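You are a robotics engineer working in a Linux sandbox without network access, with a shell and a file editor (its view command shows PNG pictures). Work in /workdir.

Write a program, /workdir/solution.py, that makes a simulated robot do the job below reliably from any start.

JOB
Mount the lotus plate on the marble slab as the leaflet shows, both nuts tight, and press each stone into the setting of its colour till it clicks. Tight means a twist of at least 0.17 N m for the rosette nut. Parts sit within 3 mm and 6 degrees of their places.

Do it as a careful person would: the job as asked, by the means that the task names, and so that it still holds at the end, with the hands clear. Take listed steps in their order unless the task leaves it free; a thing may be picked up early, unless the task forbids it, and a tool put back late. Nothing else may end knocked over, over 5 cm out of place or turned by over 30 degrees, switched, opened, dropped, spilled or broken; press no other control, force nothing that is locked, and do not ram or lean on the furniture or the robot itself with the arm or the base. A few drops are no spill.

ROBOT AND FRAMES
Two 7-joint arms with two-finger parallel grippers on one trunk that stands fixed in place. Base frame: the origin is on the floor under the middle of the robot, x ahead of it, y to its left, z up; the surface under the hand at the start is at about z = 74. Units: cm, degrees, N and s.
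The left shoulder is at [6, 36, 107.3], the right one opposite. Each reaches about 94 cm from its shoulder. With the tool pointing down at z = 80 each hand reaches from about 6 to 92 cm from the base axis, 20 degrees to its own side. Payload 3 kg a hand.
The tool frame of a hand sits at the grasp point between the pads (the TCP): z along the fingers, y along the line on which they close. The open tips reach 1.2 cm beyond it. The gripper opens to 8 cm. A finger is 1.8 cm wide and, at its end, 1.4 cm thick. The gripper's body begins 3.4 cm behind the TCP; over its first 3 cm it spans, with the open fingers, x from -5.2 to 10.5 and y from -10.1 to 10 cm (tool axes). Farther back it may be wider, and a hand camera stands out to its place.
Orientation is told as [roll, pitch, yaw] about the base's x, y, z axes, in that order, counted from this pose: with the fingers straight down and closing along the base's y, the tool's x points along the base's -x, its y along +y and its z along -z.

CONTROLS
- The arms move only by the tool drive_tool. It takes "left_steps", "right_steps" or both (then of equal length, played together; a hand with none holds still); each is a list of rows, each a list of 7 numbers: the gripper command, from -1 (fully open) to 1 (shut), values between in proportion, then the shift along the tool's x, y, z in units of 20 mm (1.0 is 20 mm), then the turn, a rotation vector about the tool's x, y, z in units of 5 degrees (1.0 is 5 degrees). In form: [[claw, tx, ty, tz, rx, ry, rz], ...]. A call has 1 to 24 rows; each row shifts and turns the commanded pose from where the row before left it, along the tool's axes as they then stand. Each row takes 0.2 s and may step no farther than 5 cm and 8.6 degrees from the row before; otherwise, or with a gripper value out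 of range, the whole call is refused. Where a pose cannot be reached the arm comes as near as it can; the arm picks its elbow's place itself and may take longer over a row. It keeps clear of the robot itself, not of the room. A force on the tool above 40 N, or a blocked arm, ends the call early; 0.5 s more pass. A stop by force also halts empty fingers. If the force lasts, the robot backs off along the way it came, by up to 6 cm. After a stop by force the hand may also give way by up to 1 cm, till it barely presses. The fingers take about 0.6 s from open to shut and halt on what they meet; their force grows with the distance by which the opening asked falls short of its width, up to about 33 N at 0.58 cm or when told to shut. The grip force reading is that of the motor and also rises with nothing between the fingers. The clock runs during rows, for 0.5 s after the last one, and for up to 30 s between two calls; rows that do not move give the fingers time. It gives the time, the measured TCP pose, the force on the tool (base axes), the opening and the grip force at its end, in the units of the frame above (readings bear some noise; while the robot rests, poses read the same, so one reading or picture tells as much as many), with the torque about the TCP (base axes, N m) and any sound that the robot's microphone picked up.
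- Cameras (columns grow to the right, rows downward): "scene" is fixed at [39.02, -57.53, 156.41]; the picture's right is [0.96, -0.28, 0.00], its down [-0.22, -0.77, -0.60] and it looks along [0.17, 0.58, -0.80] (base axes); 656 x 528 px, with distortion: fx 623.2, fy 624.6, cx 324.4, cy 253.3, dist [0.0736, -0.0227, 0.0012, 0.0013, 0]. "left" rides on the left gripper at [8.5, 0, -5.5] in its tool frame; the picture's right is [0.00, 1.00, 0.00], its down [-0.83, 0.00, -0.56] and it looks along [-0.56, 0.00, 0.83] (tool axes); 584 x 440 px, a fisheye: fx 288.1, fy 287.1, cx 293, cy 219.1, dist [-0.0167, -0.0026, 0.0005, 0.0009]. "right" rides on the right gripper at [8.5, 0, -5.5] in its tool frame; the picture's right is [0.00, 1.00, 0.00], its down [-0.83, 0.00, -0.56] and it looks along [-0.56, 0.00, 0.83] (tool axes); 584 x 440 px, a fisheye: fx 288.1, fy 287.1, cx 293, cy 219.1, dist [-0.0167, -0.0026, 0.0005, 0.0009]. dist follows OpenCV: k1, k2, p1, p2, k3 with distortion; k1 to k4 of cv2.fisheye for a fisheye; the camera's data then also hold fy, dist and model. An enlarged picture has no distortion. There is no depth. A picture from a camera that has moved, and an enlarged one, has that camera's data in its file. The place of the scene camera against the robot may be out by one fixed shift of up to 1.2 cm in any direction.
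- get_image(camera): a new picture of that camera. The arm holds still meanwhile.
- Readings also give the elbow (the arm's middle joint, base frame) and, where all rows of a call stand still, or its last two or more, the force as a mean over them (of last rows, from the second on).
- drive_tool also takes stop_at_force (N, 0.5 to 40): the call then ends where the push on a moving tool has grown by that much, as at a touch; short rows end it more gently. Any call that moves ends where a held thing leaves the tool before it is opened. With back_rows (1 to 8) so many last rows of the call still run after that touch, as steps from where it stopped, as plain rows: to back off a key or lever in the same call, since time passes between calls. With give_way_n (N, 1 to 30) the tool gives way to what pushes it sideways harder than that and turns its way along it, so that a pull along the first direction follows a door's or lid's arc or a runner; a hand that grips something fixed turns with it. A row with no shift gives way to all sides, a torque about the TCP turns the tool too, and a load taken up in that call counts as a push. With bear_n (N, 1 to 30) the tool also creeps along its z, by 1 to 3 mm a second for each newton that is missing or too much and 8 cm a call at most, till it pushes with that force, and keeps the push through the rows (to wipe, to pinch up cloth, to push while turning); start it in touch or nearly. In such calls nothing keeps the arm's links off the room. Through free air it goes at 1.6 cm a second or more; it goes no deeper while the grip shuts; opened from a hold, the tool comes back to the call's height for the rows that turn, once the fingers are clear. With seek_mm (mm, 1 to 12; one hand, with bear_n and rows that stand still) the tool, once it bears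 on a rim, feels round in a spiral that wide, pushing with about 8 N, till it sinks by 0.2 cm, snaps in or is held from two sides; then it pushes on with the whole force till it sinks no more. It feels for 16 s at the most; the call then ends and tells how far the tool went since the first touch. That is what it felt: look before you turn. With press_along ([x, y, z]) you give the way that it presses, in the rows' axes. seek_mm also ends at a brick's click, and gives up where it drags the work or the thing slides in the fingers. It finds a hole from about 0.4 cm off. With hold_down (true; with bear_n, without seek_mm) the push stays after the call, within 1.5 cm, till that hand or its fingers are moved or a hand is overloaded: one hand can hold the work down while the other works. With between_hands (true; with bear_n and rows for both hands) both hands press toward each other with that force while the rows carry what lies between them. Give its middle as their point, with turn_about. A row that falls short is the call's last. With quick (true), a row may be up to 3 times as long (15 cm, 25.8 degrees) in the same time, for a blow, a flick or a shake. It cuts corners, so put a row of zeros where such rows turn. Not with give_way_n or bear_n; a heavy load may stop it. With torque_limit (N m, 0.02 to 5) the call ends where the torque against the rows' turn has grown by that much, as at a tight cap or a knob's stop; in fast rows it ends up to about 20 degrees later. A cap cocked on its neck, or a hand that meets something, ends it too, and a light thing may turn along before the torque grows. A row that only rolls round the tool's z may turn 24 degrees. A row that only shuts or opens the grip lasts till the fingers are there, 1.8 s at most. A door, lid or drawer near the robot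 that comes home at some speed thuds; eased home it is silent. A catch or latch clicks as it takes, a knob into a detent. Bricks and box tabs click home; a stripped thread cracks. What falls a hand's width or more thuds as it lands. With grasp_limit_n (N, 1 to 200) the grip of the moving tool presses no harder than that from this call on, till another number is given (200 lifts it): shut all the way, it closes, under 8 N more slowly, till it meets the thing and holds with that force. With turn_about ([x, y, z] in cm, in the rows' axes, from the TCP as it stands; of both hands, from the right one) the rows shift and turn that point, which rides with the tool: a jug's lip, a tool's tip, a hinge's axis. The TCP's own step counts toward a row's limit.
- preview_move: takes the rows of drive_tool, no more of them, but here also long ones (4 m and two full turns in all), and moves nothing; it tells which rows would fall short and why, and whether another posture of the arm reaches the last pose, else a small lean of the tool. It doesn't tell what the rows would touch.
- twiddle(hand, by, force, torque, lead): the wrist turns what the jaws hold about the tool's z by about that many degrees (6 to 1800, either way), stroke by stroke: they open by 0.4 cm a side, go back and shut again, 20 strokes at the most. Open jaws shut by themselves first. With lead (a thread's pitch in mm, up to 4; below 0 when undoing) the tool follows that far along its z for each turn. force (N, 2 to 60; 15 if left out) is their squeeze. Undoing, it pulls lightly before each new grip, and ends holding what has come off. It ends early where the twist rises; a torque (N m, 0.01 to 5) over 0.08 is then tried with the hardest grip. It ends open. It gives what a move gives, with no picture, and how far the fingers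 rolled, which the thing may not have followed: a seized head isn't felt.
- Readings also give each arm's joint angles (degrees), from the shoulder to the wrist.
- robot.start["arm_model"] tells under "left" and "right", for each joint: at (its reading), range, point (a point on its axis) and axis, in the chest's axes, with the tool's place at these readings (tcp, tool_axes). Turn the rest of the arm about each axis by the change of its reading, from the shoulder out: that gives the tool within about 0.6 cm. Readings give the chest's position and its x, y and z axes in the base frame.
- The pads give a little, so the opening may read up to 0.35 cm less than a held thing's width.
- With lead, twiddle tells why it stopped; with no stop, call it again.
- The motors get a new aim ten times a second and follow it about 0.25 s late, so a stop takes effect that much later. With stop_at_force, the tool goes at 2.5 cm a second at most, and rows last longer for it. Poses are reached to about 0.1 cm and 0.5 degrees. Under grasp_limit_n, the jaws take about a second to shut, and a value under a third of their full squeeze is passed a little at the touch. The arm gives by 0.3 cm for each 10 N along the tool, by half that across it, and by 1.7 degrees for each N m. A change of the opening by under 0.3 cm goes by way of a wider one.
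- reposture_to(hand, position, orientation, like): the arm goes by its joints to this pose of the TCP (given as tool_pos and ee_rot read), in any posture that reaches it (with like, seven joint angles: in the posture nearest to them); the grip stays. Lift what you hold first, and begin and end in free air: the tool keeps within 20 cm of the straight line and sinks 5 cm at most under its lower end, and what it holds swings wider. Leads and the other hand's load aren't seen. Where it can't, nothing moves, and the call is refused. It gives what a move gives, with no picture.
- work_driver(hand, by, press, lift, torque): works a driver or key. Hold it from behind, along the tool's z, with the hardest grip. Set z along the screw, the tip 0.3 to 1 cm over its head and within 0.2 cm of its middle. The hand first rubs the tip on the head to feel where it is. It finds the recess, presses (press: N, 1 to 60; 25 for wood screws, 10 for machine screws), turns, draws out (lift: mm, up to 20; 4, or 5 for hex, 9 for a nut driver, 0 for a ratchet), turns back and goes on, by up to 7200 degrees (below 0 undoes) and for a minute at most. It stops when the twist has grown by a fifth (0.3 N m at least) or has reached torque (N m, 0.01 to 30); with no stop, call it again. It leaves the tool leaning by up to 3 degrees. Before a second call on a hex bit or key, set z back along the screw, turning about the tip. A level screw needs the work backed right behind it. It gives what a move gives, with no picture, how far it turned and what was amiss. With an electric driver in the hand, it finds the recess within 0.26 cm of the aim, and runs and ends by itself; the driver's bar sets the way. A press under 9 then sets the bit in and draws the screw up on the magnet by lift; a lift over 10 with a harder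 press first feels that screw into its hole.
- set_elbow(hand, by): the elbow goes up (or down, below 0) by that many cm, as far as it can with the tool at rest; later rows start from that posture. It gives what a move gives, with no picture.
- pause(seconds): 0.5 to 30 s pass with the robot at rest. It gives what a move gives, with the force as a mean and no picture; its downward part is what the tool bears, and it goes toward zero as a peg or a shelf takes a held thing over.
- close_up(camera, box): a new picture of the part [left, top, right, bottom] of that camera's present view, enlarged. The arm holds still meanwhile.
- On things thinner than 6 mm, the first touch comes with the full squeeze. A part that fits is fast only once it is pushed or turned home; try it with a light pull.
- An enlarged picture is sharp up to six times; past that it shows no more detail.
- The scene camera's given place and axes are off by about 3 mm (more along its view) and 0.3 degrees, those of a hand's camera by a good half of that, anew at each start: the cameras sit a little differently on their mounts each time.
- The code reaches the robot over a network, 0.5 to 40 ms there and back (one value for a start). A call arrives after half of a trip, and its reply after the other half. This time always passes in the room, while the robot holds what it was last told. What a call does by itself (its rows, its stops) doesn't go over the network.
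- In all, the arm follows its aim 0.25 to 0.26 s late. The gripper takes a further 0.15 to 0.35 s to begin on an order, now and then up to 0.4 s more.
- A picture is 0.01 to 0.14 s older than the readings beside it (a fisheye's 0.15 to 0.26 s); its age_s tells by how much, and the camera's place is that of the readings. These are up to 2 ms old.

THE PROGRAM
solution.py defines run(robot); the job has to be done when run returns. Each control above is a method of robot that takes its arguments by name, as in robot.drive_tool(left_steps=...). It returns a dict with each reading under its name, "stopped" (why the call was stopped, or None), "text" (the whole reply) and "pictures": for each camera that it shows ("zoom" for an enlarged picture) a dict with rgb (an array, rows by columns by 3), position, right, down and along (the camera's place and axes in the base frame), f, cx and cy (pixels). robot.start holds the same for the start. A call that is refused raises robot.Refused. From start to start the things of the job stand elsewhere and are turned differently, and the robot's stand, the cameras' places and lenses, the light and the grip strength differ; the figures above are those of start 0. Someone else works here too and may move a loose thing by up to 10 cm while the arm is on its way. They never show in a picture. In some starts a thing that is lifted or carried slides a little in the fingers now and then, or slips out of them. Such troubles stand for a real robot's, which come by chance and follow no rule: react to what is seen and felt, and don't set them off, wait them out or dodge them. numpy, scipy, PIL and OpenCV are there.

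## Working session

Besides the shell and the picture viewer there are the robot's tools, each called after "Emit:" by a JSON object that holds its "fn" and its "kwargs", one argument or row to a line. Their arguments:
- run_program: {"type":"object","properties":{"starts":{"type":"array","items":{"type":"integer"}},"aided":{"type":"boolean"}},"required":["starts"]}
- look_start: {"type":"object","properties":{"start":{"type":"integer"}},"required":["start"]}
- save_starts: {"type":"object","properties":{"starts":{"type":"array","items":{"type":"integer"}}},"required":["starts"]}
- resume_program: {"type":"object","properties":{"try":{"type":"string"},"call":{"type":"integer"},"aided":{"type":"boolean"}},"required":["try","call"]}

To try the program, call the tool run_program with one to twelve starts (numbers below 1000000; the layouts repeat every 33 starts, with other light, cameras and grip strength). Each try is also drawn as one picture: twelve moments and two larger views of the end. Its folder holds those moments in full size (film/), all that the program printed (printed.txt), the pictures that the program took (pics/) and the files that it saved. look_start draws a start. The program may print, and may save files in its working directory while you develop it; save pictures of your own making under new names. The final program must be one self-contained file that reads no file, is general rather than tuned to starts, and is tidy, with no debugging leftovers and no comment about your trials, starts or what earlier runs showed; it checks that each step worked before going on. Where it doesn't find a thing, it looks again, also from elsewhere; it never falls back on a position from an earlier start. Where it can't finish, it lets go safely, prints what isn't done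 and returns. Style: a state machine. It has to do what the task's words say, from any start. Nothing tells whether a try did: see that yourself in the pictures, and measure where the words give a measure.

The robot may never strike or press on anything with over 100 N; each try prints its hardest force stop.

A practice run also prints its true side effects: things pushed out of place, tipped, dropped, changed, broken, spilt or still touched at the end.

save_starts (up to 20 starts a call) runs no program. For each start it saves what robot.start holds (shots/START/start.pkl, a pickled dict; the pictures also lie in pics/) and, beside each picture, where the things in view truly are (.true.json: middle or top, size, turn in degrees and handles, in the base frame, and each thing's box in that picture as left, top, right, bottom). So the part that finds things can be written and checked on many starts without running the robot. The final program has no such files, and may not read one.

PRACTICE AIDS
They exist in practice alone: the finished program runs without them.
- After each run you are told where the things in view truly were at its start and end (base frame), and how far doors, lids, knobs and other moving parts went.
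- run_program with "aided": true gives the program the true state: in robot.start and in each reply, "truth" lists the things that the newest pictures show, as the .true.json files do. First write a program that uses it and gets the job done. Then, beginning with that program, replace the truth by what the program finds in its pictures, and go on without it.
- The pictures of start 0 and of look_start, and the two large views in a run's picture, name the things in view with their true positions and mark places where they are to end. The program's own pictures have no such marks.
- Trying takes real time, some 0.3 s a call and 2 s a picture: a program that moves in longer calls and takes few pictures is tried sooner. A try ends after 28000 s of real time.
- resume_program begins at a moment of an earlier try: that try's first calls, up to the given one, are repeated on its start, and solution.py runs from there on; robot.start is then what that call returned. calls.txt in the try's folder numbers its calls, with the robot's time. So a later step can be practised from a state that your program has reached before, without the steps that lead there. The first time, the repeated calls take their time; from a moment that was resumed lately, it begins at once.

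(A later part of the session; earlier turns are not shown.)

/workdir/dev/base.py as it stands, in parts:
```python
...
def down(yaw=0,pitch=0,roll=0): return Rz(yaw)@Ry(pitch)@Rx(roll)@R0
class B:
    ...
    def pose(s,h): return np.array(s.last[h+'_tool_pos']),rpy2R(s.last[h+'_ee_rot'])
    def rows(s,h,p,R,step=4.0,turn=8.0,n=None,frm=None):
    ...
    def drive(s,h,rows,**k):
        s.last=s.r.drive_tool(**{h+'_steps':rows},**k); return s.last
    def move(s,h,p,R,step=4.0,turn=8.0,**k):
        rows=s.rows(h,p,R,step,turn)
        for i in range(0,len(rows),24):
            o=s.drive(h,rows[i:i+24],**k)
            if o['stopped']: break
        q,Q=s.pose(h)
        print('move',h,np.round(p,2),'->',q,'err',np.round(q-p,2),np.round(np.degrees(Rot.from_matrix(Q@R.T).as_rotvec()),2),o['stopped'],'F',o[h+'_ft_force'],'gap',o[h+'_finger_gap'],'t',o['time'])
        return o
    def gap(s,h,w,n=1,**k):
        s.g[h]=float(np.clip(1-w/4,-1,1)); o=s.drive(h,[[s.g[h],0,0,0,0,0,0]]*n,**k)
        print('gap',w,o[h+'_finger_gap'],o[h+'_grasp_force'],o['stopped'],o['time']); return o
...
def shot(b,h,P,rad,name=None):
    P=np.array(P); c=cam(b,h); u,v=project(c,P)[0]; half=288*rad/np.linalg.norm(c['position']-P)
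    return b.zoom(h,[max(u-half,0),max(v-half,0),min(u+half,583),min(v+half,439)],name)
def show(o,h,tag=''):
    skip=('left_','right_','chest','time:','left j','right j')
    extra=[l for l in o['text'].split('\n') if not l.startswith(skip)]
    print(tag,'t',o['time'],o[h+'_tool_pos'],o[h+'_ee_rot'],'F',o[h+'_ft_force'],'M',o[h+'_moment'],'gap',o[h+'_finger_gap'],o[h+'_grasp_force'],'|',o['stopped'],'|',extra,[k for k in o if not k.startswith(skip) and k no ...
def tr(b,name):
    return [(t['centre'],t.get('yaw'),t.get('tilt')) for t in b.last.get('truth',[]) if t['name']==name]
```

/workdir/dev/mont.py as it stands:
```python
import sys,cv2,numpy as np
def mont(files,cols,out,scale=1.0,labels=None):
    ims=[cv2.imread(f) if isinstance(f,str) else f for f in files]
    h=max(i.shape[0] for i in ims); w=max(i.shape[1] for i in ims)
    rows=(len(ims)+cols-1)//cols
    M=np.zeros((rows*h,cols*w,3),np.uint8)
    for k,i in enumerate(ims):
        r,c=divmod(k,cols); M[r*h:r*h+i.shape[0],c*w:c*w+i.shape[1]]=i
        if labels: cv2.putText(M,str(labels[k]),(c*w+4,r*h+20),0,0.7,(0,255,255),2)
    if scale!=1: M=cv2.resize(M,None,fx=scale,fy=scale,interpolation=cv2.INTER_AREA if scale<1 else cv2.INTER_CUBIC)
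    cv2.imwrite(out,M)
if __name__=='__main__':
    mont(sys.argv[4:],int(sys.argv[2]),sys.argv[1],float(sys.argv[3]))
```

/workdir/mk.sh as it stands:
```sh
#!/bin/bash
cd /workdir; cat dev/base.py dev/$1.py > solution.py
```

```bash
cd /workdir; head -42 runs/006*/printed.txt | cut -c1-330;  python3 dev/mont.py view/a.png 4 0.8 $(ls runs/006*/pics/*.png | tail -n +4)
```

```text
move right [ 45 -40 105] -> [ 45.06 -39.99 105.03] err [0.06 0.01 0.03] [ 0.1 -0.1  0.1] None F [0.7, -0.1, -0.1] gap 8.0 t 1.6
gap 4.4 4.41 0.0 None 2.7
move left [70.5  21.04 80.  ] -> [70.58 20.92 80.22] err [ 0.08 -0.11  0.22] [0.  0.1 0. ] None F [-0.6, 0.3, 0.8] gap 4.41 t 4.8
pause t 5.8 [70.55, 20.92, 80.22] [0.0, 0.0, 0.1] F [0.3, 0.0, -0.8] M [0.0, -0.01, -0.03] gap 4.41 0.1 | None | [] []
pause t 6.8 [70.55, 20.92, 80.22] [0.0, 0.0, 0.1] F [0.1, -0.4, 0.1] M [0.01, -0.04, 0.01] gap 4.41 0.0 | None | [] []
zero t 7.5 [70.55, 20.92, 80.22] [0.0, 0.0, 0.1] F [0.8, 0.4, 0.6] M [0.0, 0.01, -0.01] gap 4.41 0.0 | None | [] []
zero t 8.2 [70.55, 20.92, 80.22] [0.0, 0.0, 0.1] F [-0.4, 0.2, 0.8] M [0.04, 0.01, -0.01] gap 4.41 0.1 | None | [] []
move left [70.5  21.04 80.  ] -> [70.47 21.05 79.96] err [-0.03  0.02 -0.04] [0.  0.  0.1] None F [-0.4, -0.3, -0.3] gap 4.41 t 9.0
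move left [70.5  21.04 80.  ] -> [70.48 21.04 79.99] err [-0.02  0.   -0.01] [0. 0. 0.] None F [-0.2, 0.9, -0.1] gap 4.41 t 9.7
move left [70.5  21.04 80.  ] -> [70.57 21.08 79.87] err [ 0.07  0.04 -0.13] [0.  0.  0.1] None F [0.2, 0.2, 0.0] gap 4.41 t 10.4
0.5mm t 11.1 [70.57, 21.07, 79.88] [0.0, 0.0, 0.0] F [-0.3, 0.4, -0.1] M [0.01, 0.03, 0.03] gap 4.41 0.0 | None | [] []
0.5mm t 11.8 [70.45, 21.12, 79.91] [0.0, 0.0, 0.1] F [0.2, 0.4, -0.1] M [-0.02, 0.02, 0.03] gap 4.41 0.0 | None | [] []
0.5mm t 12.6 [70.45, 21.12, 79.9] [0.0, 0.0, 0.1] F [0.0, 0.2, -0.5] M [-0.01, -0.03, 0.01] gap 4.41 0.0 | None | [] []
move left [70.5  21.04 80.  ] -> [70.47 21.03 79.88] err [-0.03 -0.   -0.12] [ 0.   0.  -0.5] None F [0.9, -0.7, 0.1] gap 4.41 t 13.3
move left [70.5  21.04 77.35] -> [70.48 20.98 77.44] err [-0.02 -0.05  0.09] [0.  0.  0.1] None F [0.2, 0.3, -0.8] gap 4.41 t 14.8
move left [70.5  21.04 77.35] -> [70.45 20.94 77.3 ] err [-0.05 -0.09 -0.05] [-0.   0.1  0.1] None F [-0.8, 0.0, 0.5] gap 4.41 t 15.5
grip t 16.6 [70.47, 20.97, 77.31] [0.0, 0.1, 0.0] F [-0.3, 0.2, 1.8] M [0.23, 0.01, -0.04] gap 3.29 39.0 | None | [] []
move left [70.5  21.04 82.85] -> [70.45 20.96 82.94] err [-0.05 -0.07  0.09] [0.1 0.1 0.1] None F [0.1, -1.2, -3.2] gap 3.29 t 17.9
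lifted t 19.4 [70.46, 20.96, 82.93] [0.1, 0.1, 0.1] F [-0.1, 0.1, -2.8] M [0.0, -0.04, -0.02] gap 3.29 38.7 | None | [] []
move left [66.    0.   81.85] -> [6.585e+01 8.000e-02 8.174e+01] err [-0.15  0.08 -0.11] [0.1 0.1 0.2] None F [-0.5, 0.3, -3.6] gap 3.29 t 22.4
move left [66.    0.   81.85] -> [6.611e+01 6.000e-02 8.194e+01] err [0.11 0.06 0.09] [-0.5 -0.1 -0.3] None F [0.3, -0.8, -3.8] gap 3.29 t 23.1
move left [66.    0.   79.05] -> [6.617e+01 2.000e-02 8.034e+01] err [0.17 0.02 1.29] [-0.  -0.2 -0.2] stopped in row 8 (left hand): the force on the tool changed by as much as was asked; the commanded pose now lies on the row's line, as far along as the tool got F [0.1, -0.7, -2.7] gap 3.29 t 25.4
down t 25.4 [66.17, 0.02, 80.34] [0.2, 0.0, -90.2] F [0.1, -0.7, -2.7] M [0.01, 0.02, -0.01] gap 3.29 39.3 | stopped in row 8 (left hand): the force on the tool changed by as much as was asked; the commanded pose now lies on the row's line, as far along as the tool got | ["stopped in row 8 (left hand): the force on the tool chan
gap 4.6 4.57 0.1 None 26.5
move left [66.    0.   87.05] -> [65.89  0.09 87.09] err [-0.11  0.09  0.04] [ 0.  -0.2  0.3] None F [-0.4, -0.3, -0.7] gap 4.57 t 27.4
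[([67.7, 0.1, 78.2], -90.0, 0)]
gap 4 3.97 0.0 None 29.1
move left [52.8   7.3  82.65] -> [52.7   7.39 82.67] err [-0.1   0.09  0.02] [-0.3 -0.2 -0.2] None F [-0.5, 0.4, -0.6] gap 3.97 t 30.4
move left [52.8   7.3  78.15] -> [52.88  7.25 78.63] err [ 0.08 -0.05  0.48] [-0.2 -0.1 -0.2] stopped in row 2 (left hand): the force on the tool passed its limit at 40 N (the readings are from after the stop); the commanded pose is now the measured one F [-1.7, 0.5, 2.3] gap 3.95 t 31.6
move left [52.8   7.3  76.65] -> [52.89  7.27 78.63] err [ 0.09 -0.03  1.98] [-0.2  0.  -0.2] stopped in row 2 (left hand): the force on the tool changed by as much as was asked; the commanded pose now lies on the row's line, as far along as the tool got F [-0.3, 0.2, 0.7] gap 3.99 t 32.5
grip t 33.6 [52.89, 7.27, 78.63] [0.0, -0.2, -90.2] F [-0.7, 0.3, -0.8] M [-0.02, -0.01, 0.01] gap 0.0 30.7 | None | ['stops so far: 1, the hardest at 40 N'] ['stops so far']
move left [52.8   7.3  81.65] -> [52.78  7.26 81.57] err [-0.02 -0.04 -0.08] [ 0.2  0.1 -0.2] None F [0.3, 0.8, -0.9] gap 0.0 t 34.3
move left [66.    8.8  80.95] -> [66.02  8.86 80.97] err [0.02 0.06 0.02] [-0.1  0.4  0.2] None F [-0.1, 0.7, -0.2] gap 0.0 t 37.2
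move left [66.    8.8  80.95] -> [65.99  8.74 80.97] err [-0.01 -0.06  0.02] [ 0.1 -0.1  0.2] None F [-0.6, -0.1, -0.6] gap 0.0 t 38.0
move left [66.    8.8  78.95] -> [65.97  8.83 80.13] err [-0.03  0.03  1.18] [ 0.1 -0.1  0.1] stopped in row 7 (left hand): the force on the tool changed by as much as was asked; the commanded pose now lies on the row's line, as far along as the tool got F [-0.8, 0.3, 0.2] gap 0.0 t 39.9
touch t 39.9 [65.97, 8.83, 80.13] [0.1, -0.1, 0.1] F [-0.8, 0.3, 0.2] M [-0.02, 0.01, -0.01] gap 0.0 30.4 | stopped in row 7 (left hand): the force on the tool changed by as much as was asked; the commanded pose now lies on the row's line, as far along as the tool got | ['stops so far: 1, the hardest at 40 N', "stopped in row 7 
twiddle t 41.9 [65.98, 8.83, 80.13] [0.1, -0.1, 0.1] F [-0.1, -0.6, 0.0] M [-0.01, 0.0, 0.02] gap 0.0 30.0 | the jaws are shut, and hold nothing | ['stops so far: 1, the hardest at 40 N', 'fingers rolled: 0.0', 'strokes: 0', 'stopped: the jaws are shut, and hold nothing'] ['stops so far', 'fingers rolled', 'strokes']
time: 41.9
left_tool_pos: [65.98, 8.83, 80.13]
left_ee_rot: [0.1, -0.1, 0.1]
left_ft_force: [-0.1, -0.6, 0.0]
left_mean force: [-0.06, 0.0, 0.05]
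```

View /workdir/view/a.png

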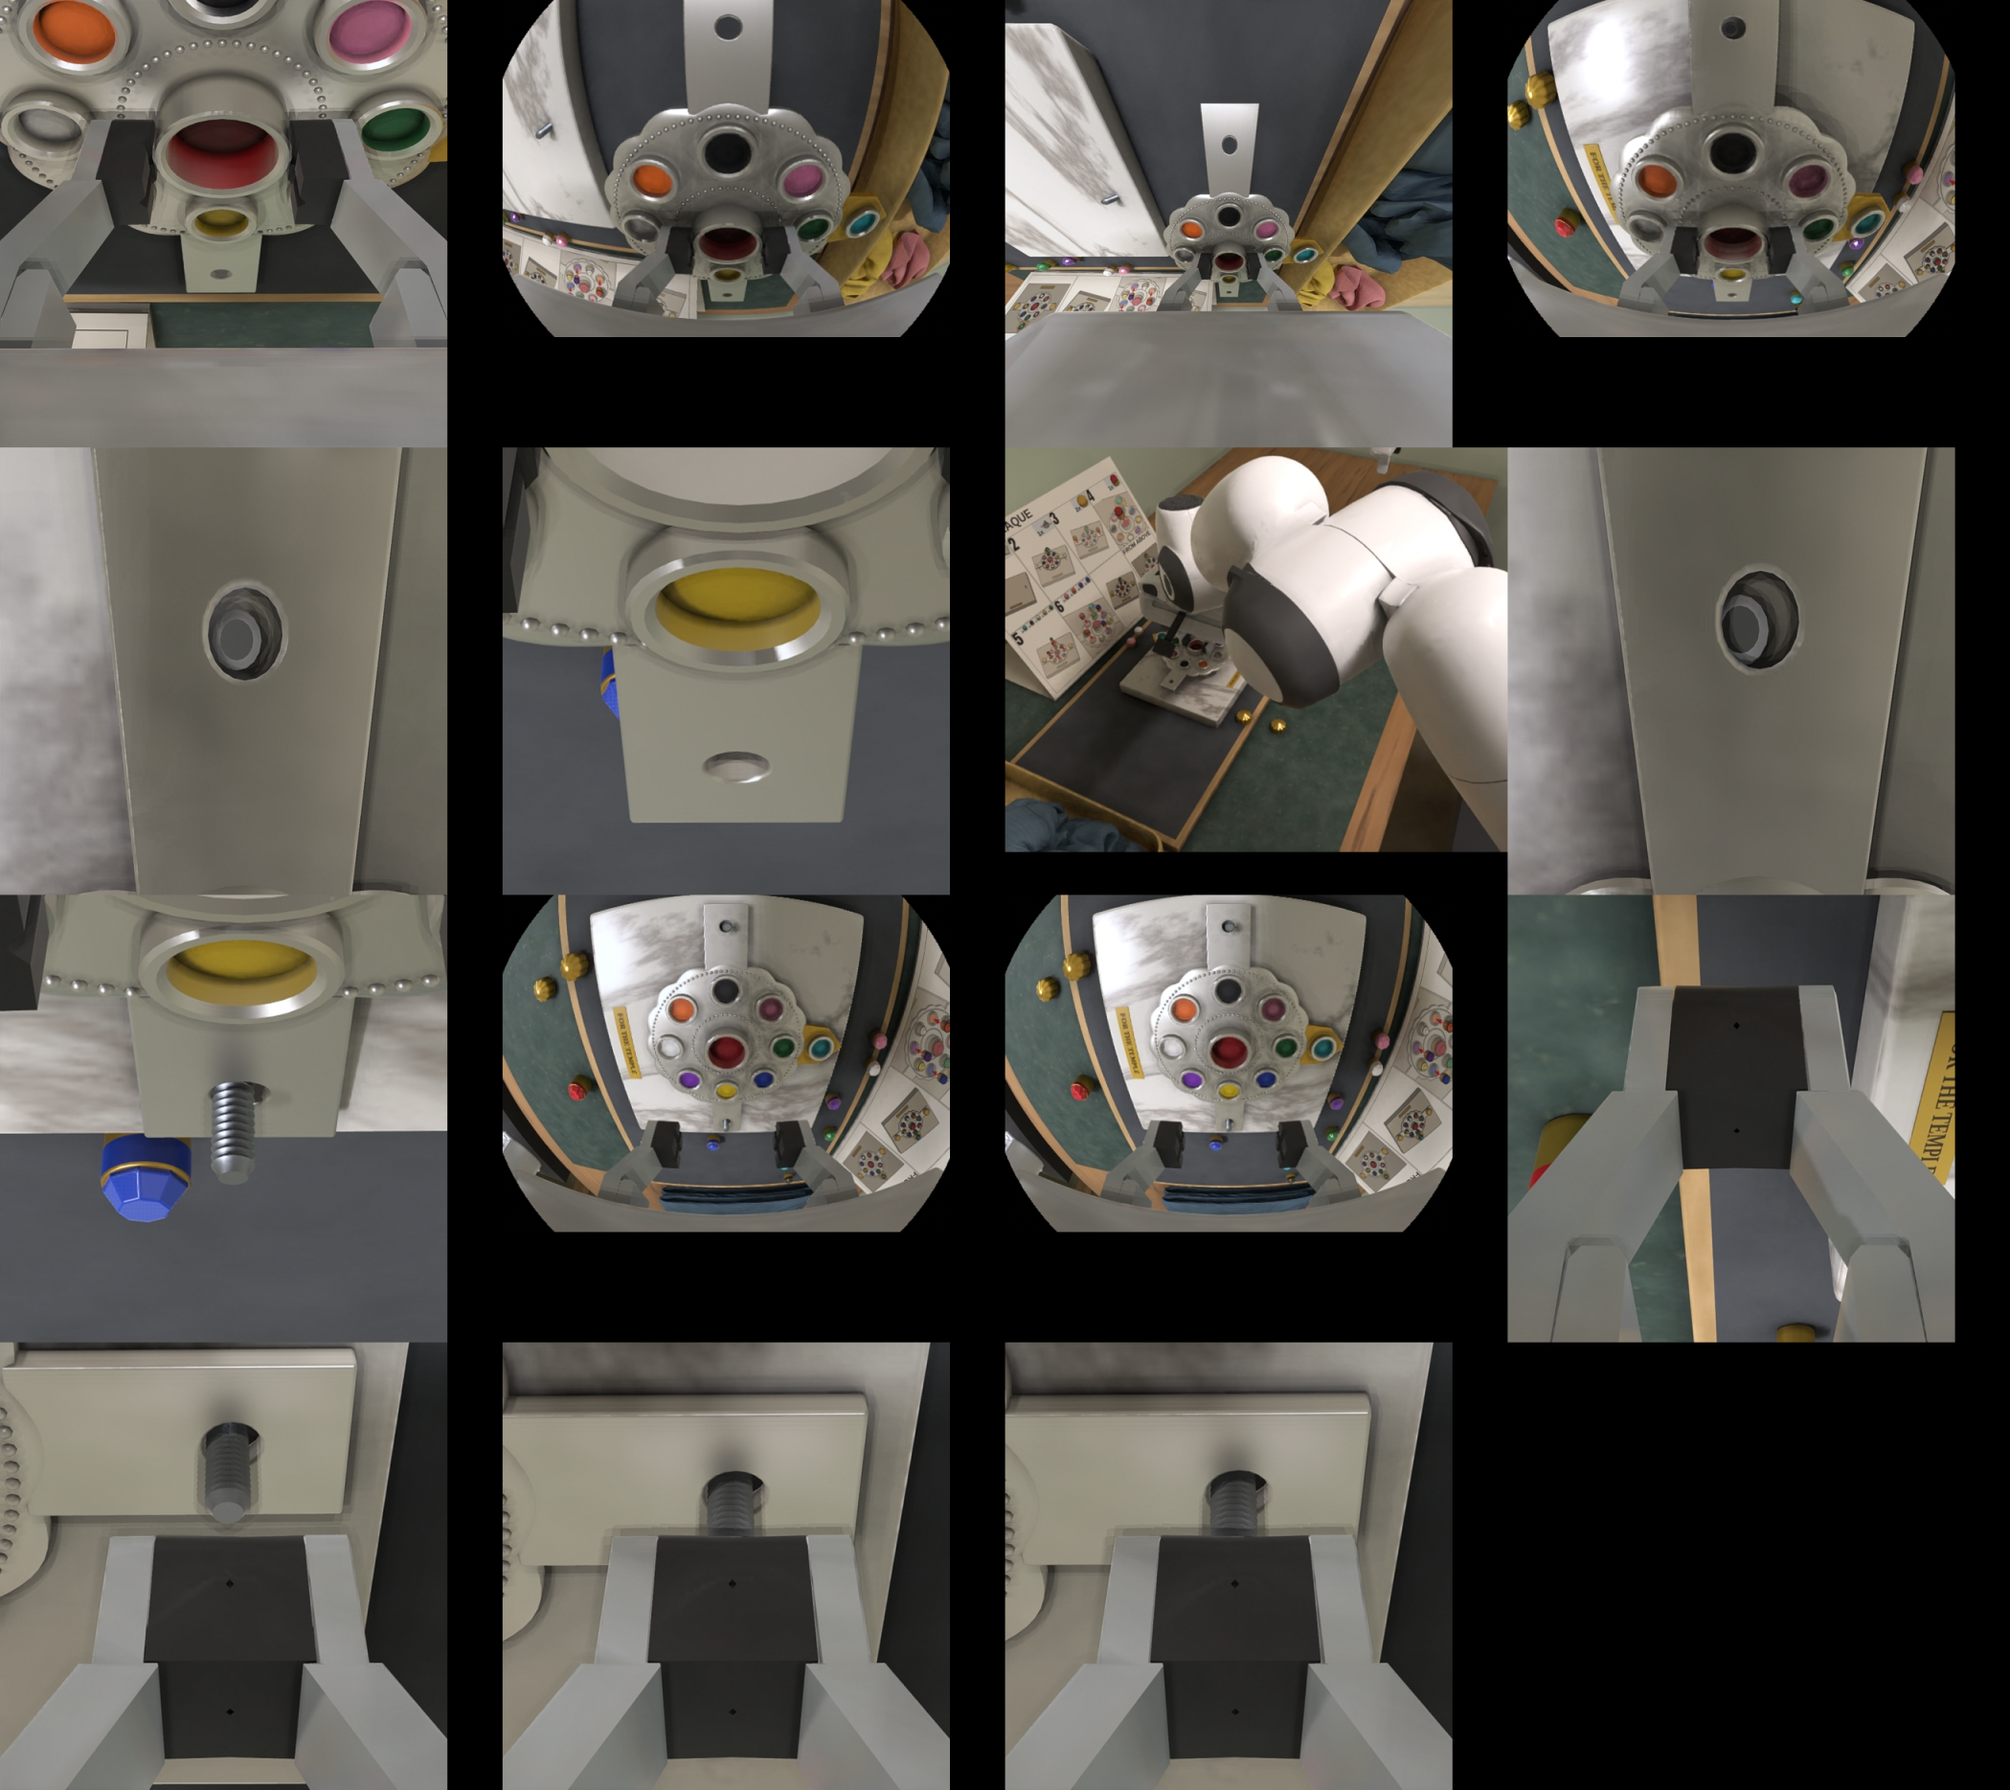

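```bash
cd /workdir; cat > dev/e5.py <<'E'
def run(robot):
    b=B(robot); h='right'
    np.set_printoptions(suppress=True,precision=2,linewidth=200)
    cmd=b.pose(h)
    def go(p,R,tag='',n=None,**k):
        nonlocal cmd
        o=b.drive(h,b.rows(h,p,R,n=n,frm=cmd),**k); cmd=(np.array(p,float),R); q,Q=b.pose(h)
        print(tag,np.array(p),'err',q-p,np.degrees(Rot.from_matrix(Q@R.T).as_rotvec()),o['stopped'],o['time'])
    rng=np.random.default_rng(0)
    for P,R in [([60,-15,88],down()),([76,0,88],down(60))]:
        P=np.array(P,float)
        go(P,R,'far')
        for rep in range(3):
            go(P+[0,0,2],R,'up'); go(P,R,'down1',n=1)
        for rep in range(2):
            go(P+[0,0,2],R,'up')
            for i in range(1,6): go(P+[0,0,2-0.4*i],R,' d.4',n=1)
        go(P+[0,0,2],R,'up'); go(P,R,'down10',n=10)
        go(P+[0,0,2],R,'up'); go(P,R,'down10f',n=10,stop_at_force=10)
        for i in range(1,9): go(P+[0.04*i,0,0],R,' x.04',n=1)
        for i in range(1,7): go(P+[0.32,0.04*i,0],R,' y.04',n=1)
        for i in range(5): go(P+rng.normal(size=3)*0.5,R,' rnd',n=1)
E
./mk.sh e5
```

```text
(no output)
```

Emit:
{"fn": "run_program", "kwargs": {
  "starts": [12],
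  "aided": true
}}

```text
start 12: the program ran to its end; ended at 72 s after 84 calls; force stops 0; side effects: none; picture: runs/007_start12/film.png
truly, at the start (base frame, cm): marble slab middle [66.0, 0.0, 77.0], turned -90.0 degrees; lotus plate middle [70.5, 22.8, 76.0], turned 0.0 degrees; rosette nut middle [52.8, 7.3, 76.1], turned -42.0 degrees; rosette nut middle [47.0, 5.7, 74.9], turned 109.0 degrees; white stone middle [82.0, -3.3, 76.0], turned 15.0 degrees; purple stone middle [78.3, -8.1, 76.0], turned 22.0 degrees; orange stone middle [55.3, -19.9, 76.0], turned -133.0 degrees; teal stone middle [74.9, -21.4, 76.0], turned -138.0 degrees; pink stone middle [81.4, 0.1, 76.0], turned -56.0 degrees; green stone middle [80.0, -14.4, 76.0], turned 153.0 degrees; black stone middle [77.0, -27.3, 76.0], turned 20.0 degrees; red stone middle [47.8, -7.0, 75.4], turned 92.0 degrees; blue stone middle [64.4, -15.1, 76.0], turned 96.0 degrees; yellow stone middle [81.3, -24.0, 76.0], turned 97.0 degrees; grey work board middle [67.0, 0.0, 74.6], turned -90.0 degrees; blue work t-shirt middle [64.9, 44.1, 79.0]
truly, at the end (base frame, cm): marble slab middle [66.0, 0.0, 77.0], turned -90.0 degrees; lotus plate middle [70.5, 22.8, 76.0], turned 0.0 degrees; rosette nut middle [52.8, 7.3, 76.1], turned -42.0 degrees; rosette nut middle [47.0, 5.7, 74.9], turned 109.0 degrees; white stone middle [82.0, -3.3, 76.0], turned 15.0 degrees; purple stone middle [78.3, -8.1, 76.0], turned 22.0 degrees; orange stone middle [55.3, -19.9, 76.0], turned -133.0 degrees; teal stone middle [74.9, -21.4, 76.0], turned -138.0 degrees; pink stone middle [81.4, 0.1, 76.0], turned -56.0 degrees; green stone middle [80.0, -14.4, 76.0], turned 153.0 degrees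; black stone middle [77.0, -27.3, 76.0], turned 20.0 degrees; red stone middle [47.8, -7.0, 75.4], turned 92.0 degrees; blue stone middle [64.4, -15.1, 76.0], turned 96.0 degrees; yellow stone middle [81.3, -24.0, 76.0], turned 97.0 degrees; grey work board middle [67.0, 0.0, 74.6], turned -90.0 degrees; plaque leaflet middle [95.0, -3.9, 87.3], turned -92.0 degrees
11] [-0.09  0.05 -0.1 ] None 44.9
 d.4 [76.   0.  88.8] err [0.02 0.02 0.11] [-0.09  0.05 -0.1 ] None 45.7
 d.4 [76.   0.  88.4] err [-0.08 -0.09  0.06] [-0.09  0.05 -0.1 ] None 46.4
 d.4 [76.  0. 88.] err [-0.09  0.05 -0.01] [-0.09  0.05  0.  ] None 47.1
up [76.  0. 90.] err [-0.09 -0.02 -0.11] [-0.09  0.05 -0.1 ] None 47.8
 d.4 [76.   0.  89.6] err [ 0.01  0.01 -0.08] [-0.09  0.05 -0.1 ] None 48.5
 d.4 [76.   0.  89.2] err [-0.02  0.    0.02] [-0.09  0.05 -0.1 ] None 49.2
 d.4 [76.   0.  88.8] err [-0.04 -0.03  0.05] [ 0.   0.  -0.1] None 50.0
 d.4 [76.   0.  88.4] err [-0.04 -0.03  0.04] [-0.09  0.05  0.  ] None 50.8
 d.4 [76.  0. 88.] err [-0.04 -0.02 -0.02] [-0.09  0.05 -0.1 ] None 51.5
up [76.  0. 90.] err [-0.01 -0.17 -0.05] [-0.09  0.05 -0.1 ] None 52.2
down10 [76.  0. 88.] err [ 0.04 -0.06 -0.06] [-0.09  0.05 -0.1 ] None 54.7
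up [76.  0. 90.] err [-0.04 -0.12 -0.09] [-0.09  0.05 -0.1 ] None 55.4
down10f [76.  0. 88.] err [ 0.   -0.    0.02] [-0.09  0.05 -0.1 ] None 58.0
 x.04 [76.04  0.   88.  ] err [0.03 0.03 0.06] [-0.09  0.05 -0.1 ] None 58.7
 x.04 [76.08  0.   88.  ] err [0.   0.03 0.06] [-0.09  0.05 -0.1 ] None 59.4
 x.04 [76.12  0.   88.  ] err [-0.04  0.03  0.07] [-0.09  0.05 -0.1 ] None 60.1
 x.04 [76.16  0.   88.  ] err [-0.03 -0.06  0.04] [-0.09  0.05 -0.1 ] None 60.8
 x.04 [76.2  0.  88. ] err [ 0.02 -0.05 -0.05] [-0.09  0.05  0.  ] None 61.5
 x.04 [76.24  0.   88.  ] err [-0.01 -0.05 -0.04] [-0.09  0.05 -0.1 ] None 62.2
 x.04 [76.28  0.   88.  ] err [-0.05 -0.05 -0.04] [-0.09  0.05 -0.1 ] None 63.0
 x.04 [76.32  0.   88.  ] err [-0.01  0.02 -0.06] [-0.09  0.05 -0.1 ] None 63.7
 y.04 [76.32  0.04 88.  ] err [ 0.   -0.03 -0.04] [-0.09  0.05 -0.1 ] None 64.4
 y.04 [76.32  0.08 88.  ] err [-0.07  0.04  0.09] [-0.09  0.05  0.  ] None 65.1
 y.04 [76.32  0.12 88.  ] err [-0.06 -0.01  0.07] [-0.09  0.05 -0.1 ] None 65.8
 y.04 [76.32  0.16 88.  ] err [-0.06 -0.05  0.07] [-0.09  0.05 -0.1 ] None 66.5
 y.04 [76.32  0.2  88.  ] err [-0.09  0.    0.07] [-0.09  0.05  0.  ] None 67.2
 y.04 [76.32  0.24 88.  ] err [-0.09 -0.05  0.07] [-0.09  0.05 -0.1 ] None 68.0
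 rnd [75.63 -0.27 87.84] err [ 0.05 -0.04  0.05] [-0.05 -0.09  0.  ] None 68.7
 rnd [76.21  0.52 87.94] err [ 0.   -0.13  0.  ] [-0.04  0.14 -0.1 ] None 69.4
 rnd [76.68 -0.33 88.18] err [-0.07 -0.1   0.  ] [-0.09  0.05  0.  ] None 70.1
 rnd [76.45  0.05 87.63] err [-0.02 -0.11  0.  ] [-0.09  0.05 -0.1 ] None 70.8
 rnd [75.54 -0.23 88.11] err [ 0.   -0.   -0.09] [-0.14 -0.04  0.  ] None 71.5
```

```bash
cd /workdir; cat runs/007*/printed.txt
```

```text
far [ 60. -15.  88.] err [0.07 0.09 0.01] [-0.1  0.1  0.1] None 2.0
up [ 60. -15.  90.] err [0.   0.   0.14] [0. 0. 0.] None 2.7
down1 [ 60. -15.  88.] err [0.08 0.08 0.1 ] [0.  0.  0.1] None 3.4
up [ 60. -15.  90.] err [0.11 0.05 0.06] [0. 0. 0.] None 4.1
down1 [ 60. -15.  88.] err [ 0.09 -0.04 -0.1 ] [0.  0.  0.1] None 4.9
up [ 60. -15.  90.] err [ 0.05 -0.04 -0.04] [0. 0. 0.] None 5.6
down1 [ 60. -15.  88.] err [-0.02 -0.02  0.1 ] [0.  0.  0.1] None 6.3
up [ 60. -15.  90.] err [ 0.07 -0.01 -0.05] [0. 0. 0.] None 7.0
 d.4 [ 60.  -15.   89.6] err [0.08 0.   0.01] [0.  0.  0.1] None 7.7
 d.4 [ 60.  -15.   89.2] err [ 0.1   0.   -0.01] [0.  0.  0.1] None 8.4
 d.4 [ 60.  -15.   88.8] err [ 0.09  0.03 -0.06] [0.  0.  0.1] None 9.2
 d.4 [ 60.  -15.   88.4] err [ 0.1   0.04 -0.07] [0.  0.  0.1] None 9.9
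 d.4 [ 60. -15.  88.] err [ 0.14 -0.06 -0.06] [0.  0.  0.1] None 10.6
up [ 60. -15.  90.] err [ 0.1  -0.17  0.03] [0. 0. 0.] None 11.3
 d.4 [ 60.  -15.   89.6] err [ 0.09 -0.14 -0.01] [0.  0.  0.1] None 12.0
 d.4 [ 60.  -15.   89.2] err [ 0.07 -0.06  0.06] [0.  0.  0.1] None 12.7
 d.4 [ 60.  -15.   88.8] err [ 0.11 -0.06  0.02] [0.  0.  0.1] None 13.4
 d.4 [ 60.  -15.   88.4] err [ 0.08 -0.07  0.04] [0.  0.  0.1] None 14.2
 d.4 [ 60. -15.  88.] err [ 0.07 -0.06  0.04] [0.  0.  0.1] None 14.9
up [ 60. -15.  90.] err [0.01 0.02 0.11] [0. 0. 0.] None 15.6
down10 [ 60. -15.  88.] err [ 0.    0.   -0.04] [0.  0.  0.1] None 18.1
up [ 60. -15.  90.] err [ 0.03 -0.02 -0.03] [0. 0. 0.] None 18.8
down10f [ 60. -15.  88.] err [-0.04 -0.01  0.02] [0.  0.  0.1] None 21.4
 x.04 [ 60.04 -15.    88.  ] err [-0.07 -0.01  0.05] [0.  0.  0.1] None 22.1
 x.04 [ 60.08 -15.    88.  ] err [ 0.01 -0.04  0.02] [0. 0. 0.] None 22.8
 x.04 [ 60.12 -15.    88.  ] err [-0.03 -0.04  0.03] [0.  0.  0.1] None 23.5
 x.04 [ 60.16 -15.    88.  ] err [0.03 0.01 0.03] [0.  0.  0.1] None 24.2
 x.04 [ 60.2 -15.   88. ] err [0.   0.01 0.04] [0.  0.  0.1] None 24.9
 x.04 [ 60.24 -15.    88.  ] err [-0.01 -0.08  0.04] [0. 0. 0.] None 25.6
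 x.04 [ 60.28 -15.    88.  ] err [-0.06 -0.07  0.03] [0.  0.  0.1] None 26.3
 x.04 [ 60.32 -15.    88.  ] err [ 0.   -0.04  0.03] [0.  0.  0.1] None 27.1
 y.04 [ 60.32 -14.96  88.  ] err [ 0.   -0.09  0.04] [0. 0. 0.] None 27.8
 y.04 [ 60.32 -14.92  88.  ] err [-0.05 -0.03  0.04] [0. 0. 0.] None 28.5
 y.04 [ 60.32 -14.88  88.  ] err [ 0.02 -0.01  0.04] [0.  0.  0.1] None 29.2
 y.04 [ 60.32 -14.84  88.  ] err [-0.01  0.03  0.03] [0.  0.  0.1] None 29.9
 y.04 [ 60.32 -14.8   88.  ] err [ 0.   -0.02  0.03] [0.  0.  0.1] None 30.6
 y.04 [ 60.32 -14.76  88.  ] err [ 0.   -0.06  0.03] [0.  0.  0.1] None 31.4
 rnd [ 60.06 -15.07  88.32] err [0.02 0.06 0.01] [0. 0. 0.] None 32.1
 rnd [ 60.05 -15.27  88.18] err [0.02 0.02 0.07] [0. 0. 0.] None 32.8
 rnd [ 60.65 -14.53  87.65] err [-0.06 -0.09  0.02] [0.  0.  0.1] None 33.5
 rnd [ 59.37 -15.31  88.02] err [ 0.02 -0.17 -0.07] [ 0.1 -0.1  0. ] None 34.2
 rnd [ 58.84 -15.11  87.38] err [-0.03 -0.03 -0.08] [0.  0.  0.1] None 34.9
far [76.  0. 88.] err [-0.18 -0.05 -0.03] [-0.12  0.19  0.1 ] None 37.9
up [76.  0. 90.] err [-0.16  0.01  0.04] [0. 0. 0.] None 39.1
down1 [76.  0. 88.] err [-0.21 -0.05 -0.04] [-0.09  0.05 -0.1 ] None 39.8
up [76.  0. 90.] err [-0.16 -0.18  0.01] [-0.09  0.05 -0.1 ] None 40.5
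down1 [76.  0. 88.] err [-0.08 -0.13  0.12] [-0.09  0.05  0.  ] None 41.3
up [76.  0. 90.] err [-0.04 -0.14  0.08] [-0.09  0.05 -0.1 ] None 42.1
down1 [76.  0. 88.] err [-0.1   0.04  0.09] [-0.09  0.05  0.  ] None 42.8
up [76.  0. 90.] err [-0.06 -0.05 -0.02] [-0.09  0.05 -0.1 ] None 43.5
 d.4 [76.   0.  89.6] err [0.01 0.   0.06] [-0.09  0.05 -0.1 ] None 44.2
 d.4 [76.   0.  89.2] err [ 0.03 -0.    0.11] [-0.09  0.05 -0.1 ] None 44.9
 d.4 [76.   0.  88.8] err [0.02 0.02 0.11] [-0.09  0.05 -0.1 ] None 45.7
 d.4 [76.   0.  88.4] err [-0.08 -0.09  0.06] [-0.09  0.05 -0.1 ] None 46.4
 d.4 [76.  0. 88.] err [-0.09  0.05 -0.01] [-0.09  0.05  0.  ] None 47.1
up [76.  0. 90.] err [-0.09 -0.02 -0.11] [-0.09  0.05 -0.1 ] None 47.8
 d.4 [76.   0.  89.6] err [ 0.01  0.01 -0.08] [-0.09  0.05 -0.1 ] None 48.5
 d.4 [76.   0.  89.2] err [-0.02  0.    0.02] [-0.09  0.05 -0.1 ] None 49.2
 d.4 [76.   0.  88.8] err [-0.04 -0.03  0.05] [ 0.   0.  -0.1] None 50.0
 d.4 [76.   0.  88.4] err [-0.04 -0.03  0.04] [-0.09  0.05  0.  ] None 50.8
 d.4 [76.  0. 88.] err [-0.04 -0.02 -0.02] [-0.09  0.05 -0.1 ] None 51.5
up [76.  0. 90.] err [-0.01 -0.17 -0.05] [-0.09  0.05 -0.1 ] None 52.2
down10 [76.  0. 88.] err [ 0.04 -0.06 -0.06] [-0.09  0.05 -0.1 ] None 54.7
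up [76.  0. 90.] err [-0.04 -0.12 -0.09] [-0.09  0.05 -0.1 ] None 55.4
down10f [76.  0. 88.] err [ 0.   -0.    0.02] [-0.09  0.05 -0.1 ] None 58.0
 x.04 [76.04  0.   88.  ] err [0.03 0.03 0.06] [-0.09  0.05 -0.1 ] None 58.7
 x.04 [76.08  0.   88.  ] err [0.   0.03 0.06] [-0.09  0.05 -0.1 ] None 59.4
 x.04 [76.12  0.   88.  ] err [-0.04  0.03  0.07] [-0.09  0.05 -0.1 ] None 60.1
 x.04 [76.16  0.   88.  ] err [-0.03 -0.06  0.04] [-0.09  0.05 -0.1 ] None 60.8
 x.04 [76.2  0.  88. ] err [ 0.02 -0.05 -0.05] [-0.09  0.05  0.  ] None 61.5
 x.04 [76.24  0.   88.  ] err [-0.01 -0.05 -0.04] [-0.09  0.05 -0.1 ] None 62.2
 x.04 [76.28  0.   88.  ] err [-0.05 -0.05 -0.04] [-0.09  0.05 -0.1 ] None 63.0
 x.04 [76.32  0.   88.  ] err [-0.01  0.02 -0.06] [-0.09  0.05 -0.1 ] None 63.7
 y.04 [76.32  0.04 88.  ] err [ 0.   -0.03 -0.04] [-0.09  0.05 -0.1 ] None 64.4
 y.04 [76.32  0.08 88.  ] err [-0.07  0.04  0.09] [-0.09  0.05  0.  ] None 65.1
 y.04 [76.32  0.12 88.  ] err [-0.06 -0.01  0.07] [-0.09  0.05 -0.1 ] None 65.8
 y.04 [76.32  0.16 88.  ] err [-0.06 -0.05  0.07] [-0.09  0.05 -0.1 ] None 66.5
 y.04 [76.32  0.2  88.  ] err [-0.09  0.    0.07] [-0.09  0.05  0.  ] None 67.2
 y.04 [76.32  0.24 88.  ] err [-0.09 -0.05  0.07] [-0.09  0.05 -0.1 ] None 68.0
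 rnd [75.63 -0.27 87.84] err [ 0.05 -0.04  0.05] [-0.05 -0.09  0.  ] None 68.7
 rnd [76.21  0.52 87.94] err [ 0.   -0.13  0.  ] [-0.04  0.14 -0.1 ] None 69.4
 rnd [76.68 -0.33 88.18] err [-0.07 -0.1   0.  ] [-0.09  0.05  0.  ] None 70.1
 rnd [76.45  0.05 87.63] err [-0.02 -0.11  0.  ] [-0.09  0.05 -0.1 ] None 70.8
 rnd [75.54 -0.23 88.11] err [ 0.   -0.   -0.09] [-0.14 -0.04  0.  ] None 71.5
```

```bash
cd /workdir; sed -n 24,36p runs/006*/calls.txt; cat >> dev/base.py <<'E'
np.set_printoptions(suppress=True,precision=2,linewidth=200)
def exact(b,h,p,R,tol=0.05,n=4):
    for i in range(n+1):
        q,Q=b.pose(h)
        if np.linalg.norm(q-p)<tol: break
        b.drive(h,b.rows(h,p,R))
    print('exact',np.array(p),b.pose(h)[0]-p,i)
E
cat > dev/e6.py <<'E'
def run(robot):
    b=B(robot); h='left'; b.g[h]=0
    N=np.array([52.8,7.3,75.2+0.3+1.2])
    b.gap(h,3.8); b.move(h,N+[0,0,6],down(0)); exact(b,h,N+[0,0,2],down(0),0.1);b.move(h,N,down(0),step=0.5,stop_at_force=5); exact(b,h,N,down(0))
    show(b.drive(h,[[1,0,0,0,0,0,0]]),h,'grip'); b.g[h]=1
    b.move(h,N+[0,0,5],down(0)); shot(b,h,b.pose(h)[0]-[0,0,0.7],2.5,'nutheld')
    S=np.array([66,8.8,78.9+1.5+0.25])
    b.move(h,S+[0,0,1],down(0));exact(b,h,S,down(0)); shot(b,h,b.pose(h)[0]-[0,0,1.5],2.5,'nutabove')
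    show(b.move(h,S-[0,0,2],down(0),step=0.1,stop_at_force=3),h,'touch')
    shot(b,h,b.pose(h)[0]-[0,0,1.5],2.5,'nuttouch')
    for k in range(4):
        b.last=robot.twiddle(hand=h,by=720 if k<2 else 1800,force=15,torque=0.22,lead=1.0); show(b.last,h,'twiddle')
        shot(b,h,b.pose(h)[0]-[0,0,1.5],2.5,'nt%d'%k)
        b.last=robot.get_image(camera=h); print(tr(b,'rosette nut'))
        if b.last['stopped']: break
E
./mk.sh e6
```

```text
24 23.1 s drive_tool
25 23.1 s get_image
26 23.1 s close_up
27 23.1 s close_up
28 23.2 s get_image
29 25.4 s drive_tool
30 25.4 s close_up
31 25.4 s close_up
32 26.5 s drive_tool
33 27.4 s drive_tool
34 27.4 s get_image
35 27.5 s get_image
36 29.1 s drive_tool
```

Emit:
{"fn": "resume_program", "kwargs": {
  "try": "runs/006_start12",
  "call": 33,
  "aided": true
}}

```text
start 12: the program ran to its end; ended at 241 s after 32 calls; force stops 0; side effects: none; picture: runs/008_start12/film.png
truly, at the start (base frame, cm): marble slab middle [66.0, 0.0, 77.0], turned -90.0 degrees; lotus plate middle [70.5, 22.8, 76.0], turned 0.0 degrees; rosette nut middle [52.8, 7.3, 76.1], turned -42.0 degrees; rosette nut middle [47.0, 5.7, 74.9], turned 109.0 degrees; white stone middle [82.0, -3.3, 76.0], turned 15.0 degrees; purple stone middle [78.3, -8.1, 76.0], turned 22.0 degrees; orange stone middle [55.3, -19.9, 76.0], turned -133.0 degrees; teal stone middle [74.9, -21.4, 76.0], turned -138.0 degrees; pink stone middle [81.4, 0.1, 76.0], turned -56.0 degrees; green stone middle [80.0, -14.4, 76.0], turned 153.0 degrees; black stone middle [77.0, -27.3, 76.0], turned 20.0 degrees; red stone middle [47.8, -7.0, 75.4], turned 92.0 degrees; blue stone middle [64.4, -15.1, 76.0], turned 96.0 degrees; yellow stone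 middle [81.3, -24.0, 76.0], turned 97.0 degrees; grey work board middle [67.0, 0.0, 74.6], turned -90.0 degrees; blue work t-shirt middle [64.9, 44.1, 79.0]
truly, at the end (base frame, cm): marble slab middle [66.0, 0.0, 77.0], turned -90.0 degrees; lotus plate middle [67.8, 0.1, 78.2], turned -90.0 degrees; rosette nut middle [65.9, 8.8, 78.7], turned 62.0 degrees; rosette nut middle [47.0, 5.7, 74.9], turned 109.0 degrees; white stone middle [82.0, -3.3, 76.0], turned 15.0 degrees; purple stone middle [78.3, -8.1, 76.0], turned 22.0 degrees; orange stone middle [55.3, -19.9, 76.0], turned -133.0 degrees; teal stone middle [74.9, -21.4, 76.0], turned -138.0 degrees; pink stone middle [81.4, 0.1, 76.0], turned -56.0 degrees; black stone middle [77.0, -27.3, 76.0], turned 20.0 degrees; red stone middle [47.8, -7.0, 75.4], turned 92.0 degrees; blue stone middle [64.4, -15.1, 76.0], turned 96.0 degrees; yellow stone middle [81.3, -24.0, 76.0], turned 97.0 degrees; grey work board middle [67.0, 0.0, 74.6], turned -90.0 degrees; plaque leaflet middle [95.0, -3.9, 87.3], turned -92.0 degrees; blue work t-shirt middle [64.9, 44.1, 79.0]
-0.01 -0.06 -0.06] 2
move left [52.8  7.3 76.7] -> [52.69  7.23 76.75] err [-0.11 -0.07  0.05] [ 0.2 -0.2 -0.1] None F [0.8, 0.0, 0.4] gap 3.77 t 34.7
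exact [52.8  7.3 76.7] [ 0.   -0.05 -0.02] 4
grip t 39.4 [52.85, 7.24, 76.69] [-0.2, 0.0, 0.2] F [0.0, 0.2, 0.4] M [0.03, -0.02, 0.0] gap 2.49 39.0 | None | [] []
move left [52.8  7.3 81.7] -> [52.75  7.48 81.73] err [-0.05  0.18  0.03] [-0.2 -0.   0.2] None F [0.0, -0.1, -0.5] gap 2.49 t 40.4
move left [66.    8.8  81.65] -> [65.95  8.81 81.53] err [-0.05  0.01 -0.12] [ 0.   0.  -0.3] None F [-0.1, 0.2, 0.0] gap 2.49 t 41.8
exact [66.    8.8  80.65] [-0.02  0.01  0.04] 3
move left [66.    8.8  78.65] -> [66.08  8.75 80.24] err [ 0.08 -0.05  1.59] [-0.5  0.2 -0.3] stopped in row 7 (left hand): the force on the tool changed by as much as was asked; the commanded pose now lies on the row's line, as far along as the tool got F [0.0, 0.7, 0.2] gap 2.49 t 45.8
touch t 45.8 [66.08, 8.75, 80.24] [-0.5, 0.2, -0.3] F [0.0, 0.7, 0.2] M [0.0, -0.02, 0.0] gap 2.49 38.9 | stopped in row 7 (left hand): the force on the tool changed by as much as was asked; the commanded pose now lies on the row's line, as far along as the tool got | ["stopped in row 7 (left hand): the force on the tool changed by as much as was asked; the commanded pose now lies on the row's line, as far along as the tool got"] ['stopped in row 7 (left hand)']
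twiddle t 87.9 [65.94, 8.81, 80.15] [-0.3, -0.6, -180.0] F [-0.9, -0.2, -0.1] M [-0.02, 0.01, 0.01] gap 4.0 0.0 | None | ['fingers rolled: 720.0', 'strokes: 5'] ['fingers rolled', 'strokes']
[([66.0, 8.8, 79.2], -43.0, 0), ([47.0, 5.7, 74.9], 109.0, 0)]
twiddle t 141.2 [66.02, 8.82, 80.0] [0.0, -0.5, 179.6] F [-0.3, -0.8, -0.8] M [0.01, 0.0, -0.02] gap 3.93 0.0 | None | ['fingers rolled: 720.0', 'strokes: 5'] ['fingers rolled', 'strokes']
[([66.0, 8.8, 78.9], -51.0, 0), ([47.0, 5.7, 74.9], 109.0, 0)]
twiddle t 204.9 [65.92, 8.75, 79.81] [-0.4, -0.6, 119.8] F [0.2, -0.6, 0.1] M [0.01, -0.02, 0.0] gap 3.8 0.1 | None | ['fingers rolled: 960.0', 'strokes: 6'] ['fingers rolled', 'strokes']
[([65.9, 8.8, 78.7], 68.0, 0), ([47.0, 5.7, 74.9], 109.0, 0)]
twiddle t 241.0 [65.9, 8.79, 79.8] [0.1, 0.5, -69.1] F [0.7, -0.2, 0.4] M [0.01, -0.01, -0.05] gap 3.83 0.1 | the twist at the wrist rose to the torque asked for | ['fingers rolled: 184.0', 'strokes: 4', 'stopped: the twist at the wrist rose to the torque asked for'] ['fingers rolled', 'strokes']
[([65.9, 8.8, 78.7], 62.0, 0), ([47.0, 5.7, 74.9], 109.0, 0)]
```

```bash
cd /workdir; cat runs/008*/calls.txt | tail -15; python3 dev/mont.py view/a.png 4 0.7 $(ls runs/008*/pics/*zoom.png | tail -n 7)
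```

```text
51 43.9 s close_up
52 45.8 s drive_tool
53 45.8 s close_up
54 87.9 s twiddle
55 87.9 s close_up
56 87.9 s get_image
57 141.2 s twiddle
58 141.2 s close_up
59 141.3 s get_image
60 204.9 s twiddle
61 204.9 s close_up
62 204.9 s get_image
63 241.0 s twiddle
64 241.0 s close_up
65 241.1 s get_image
```

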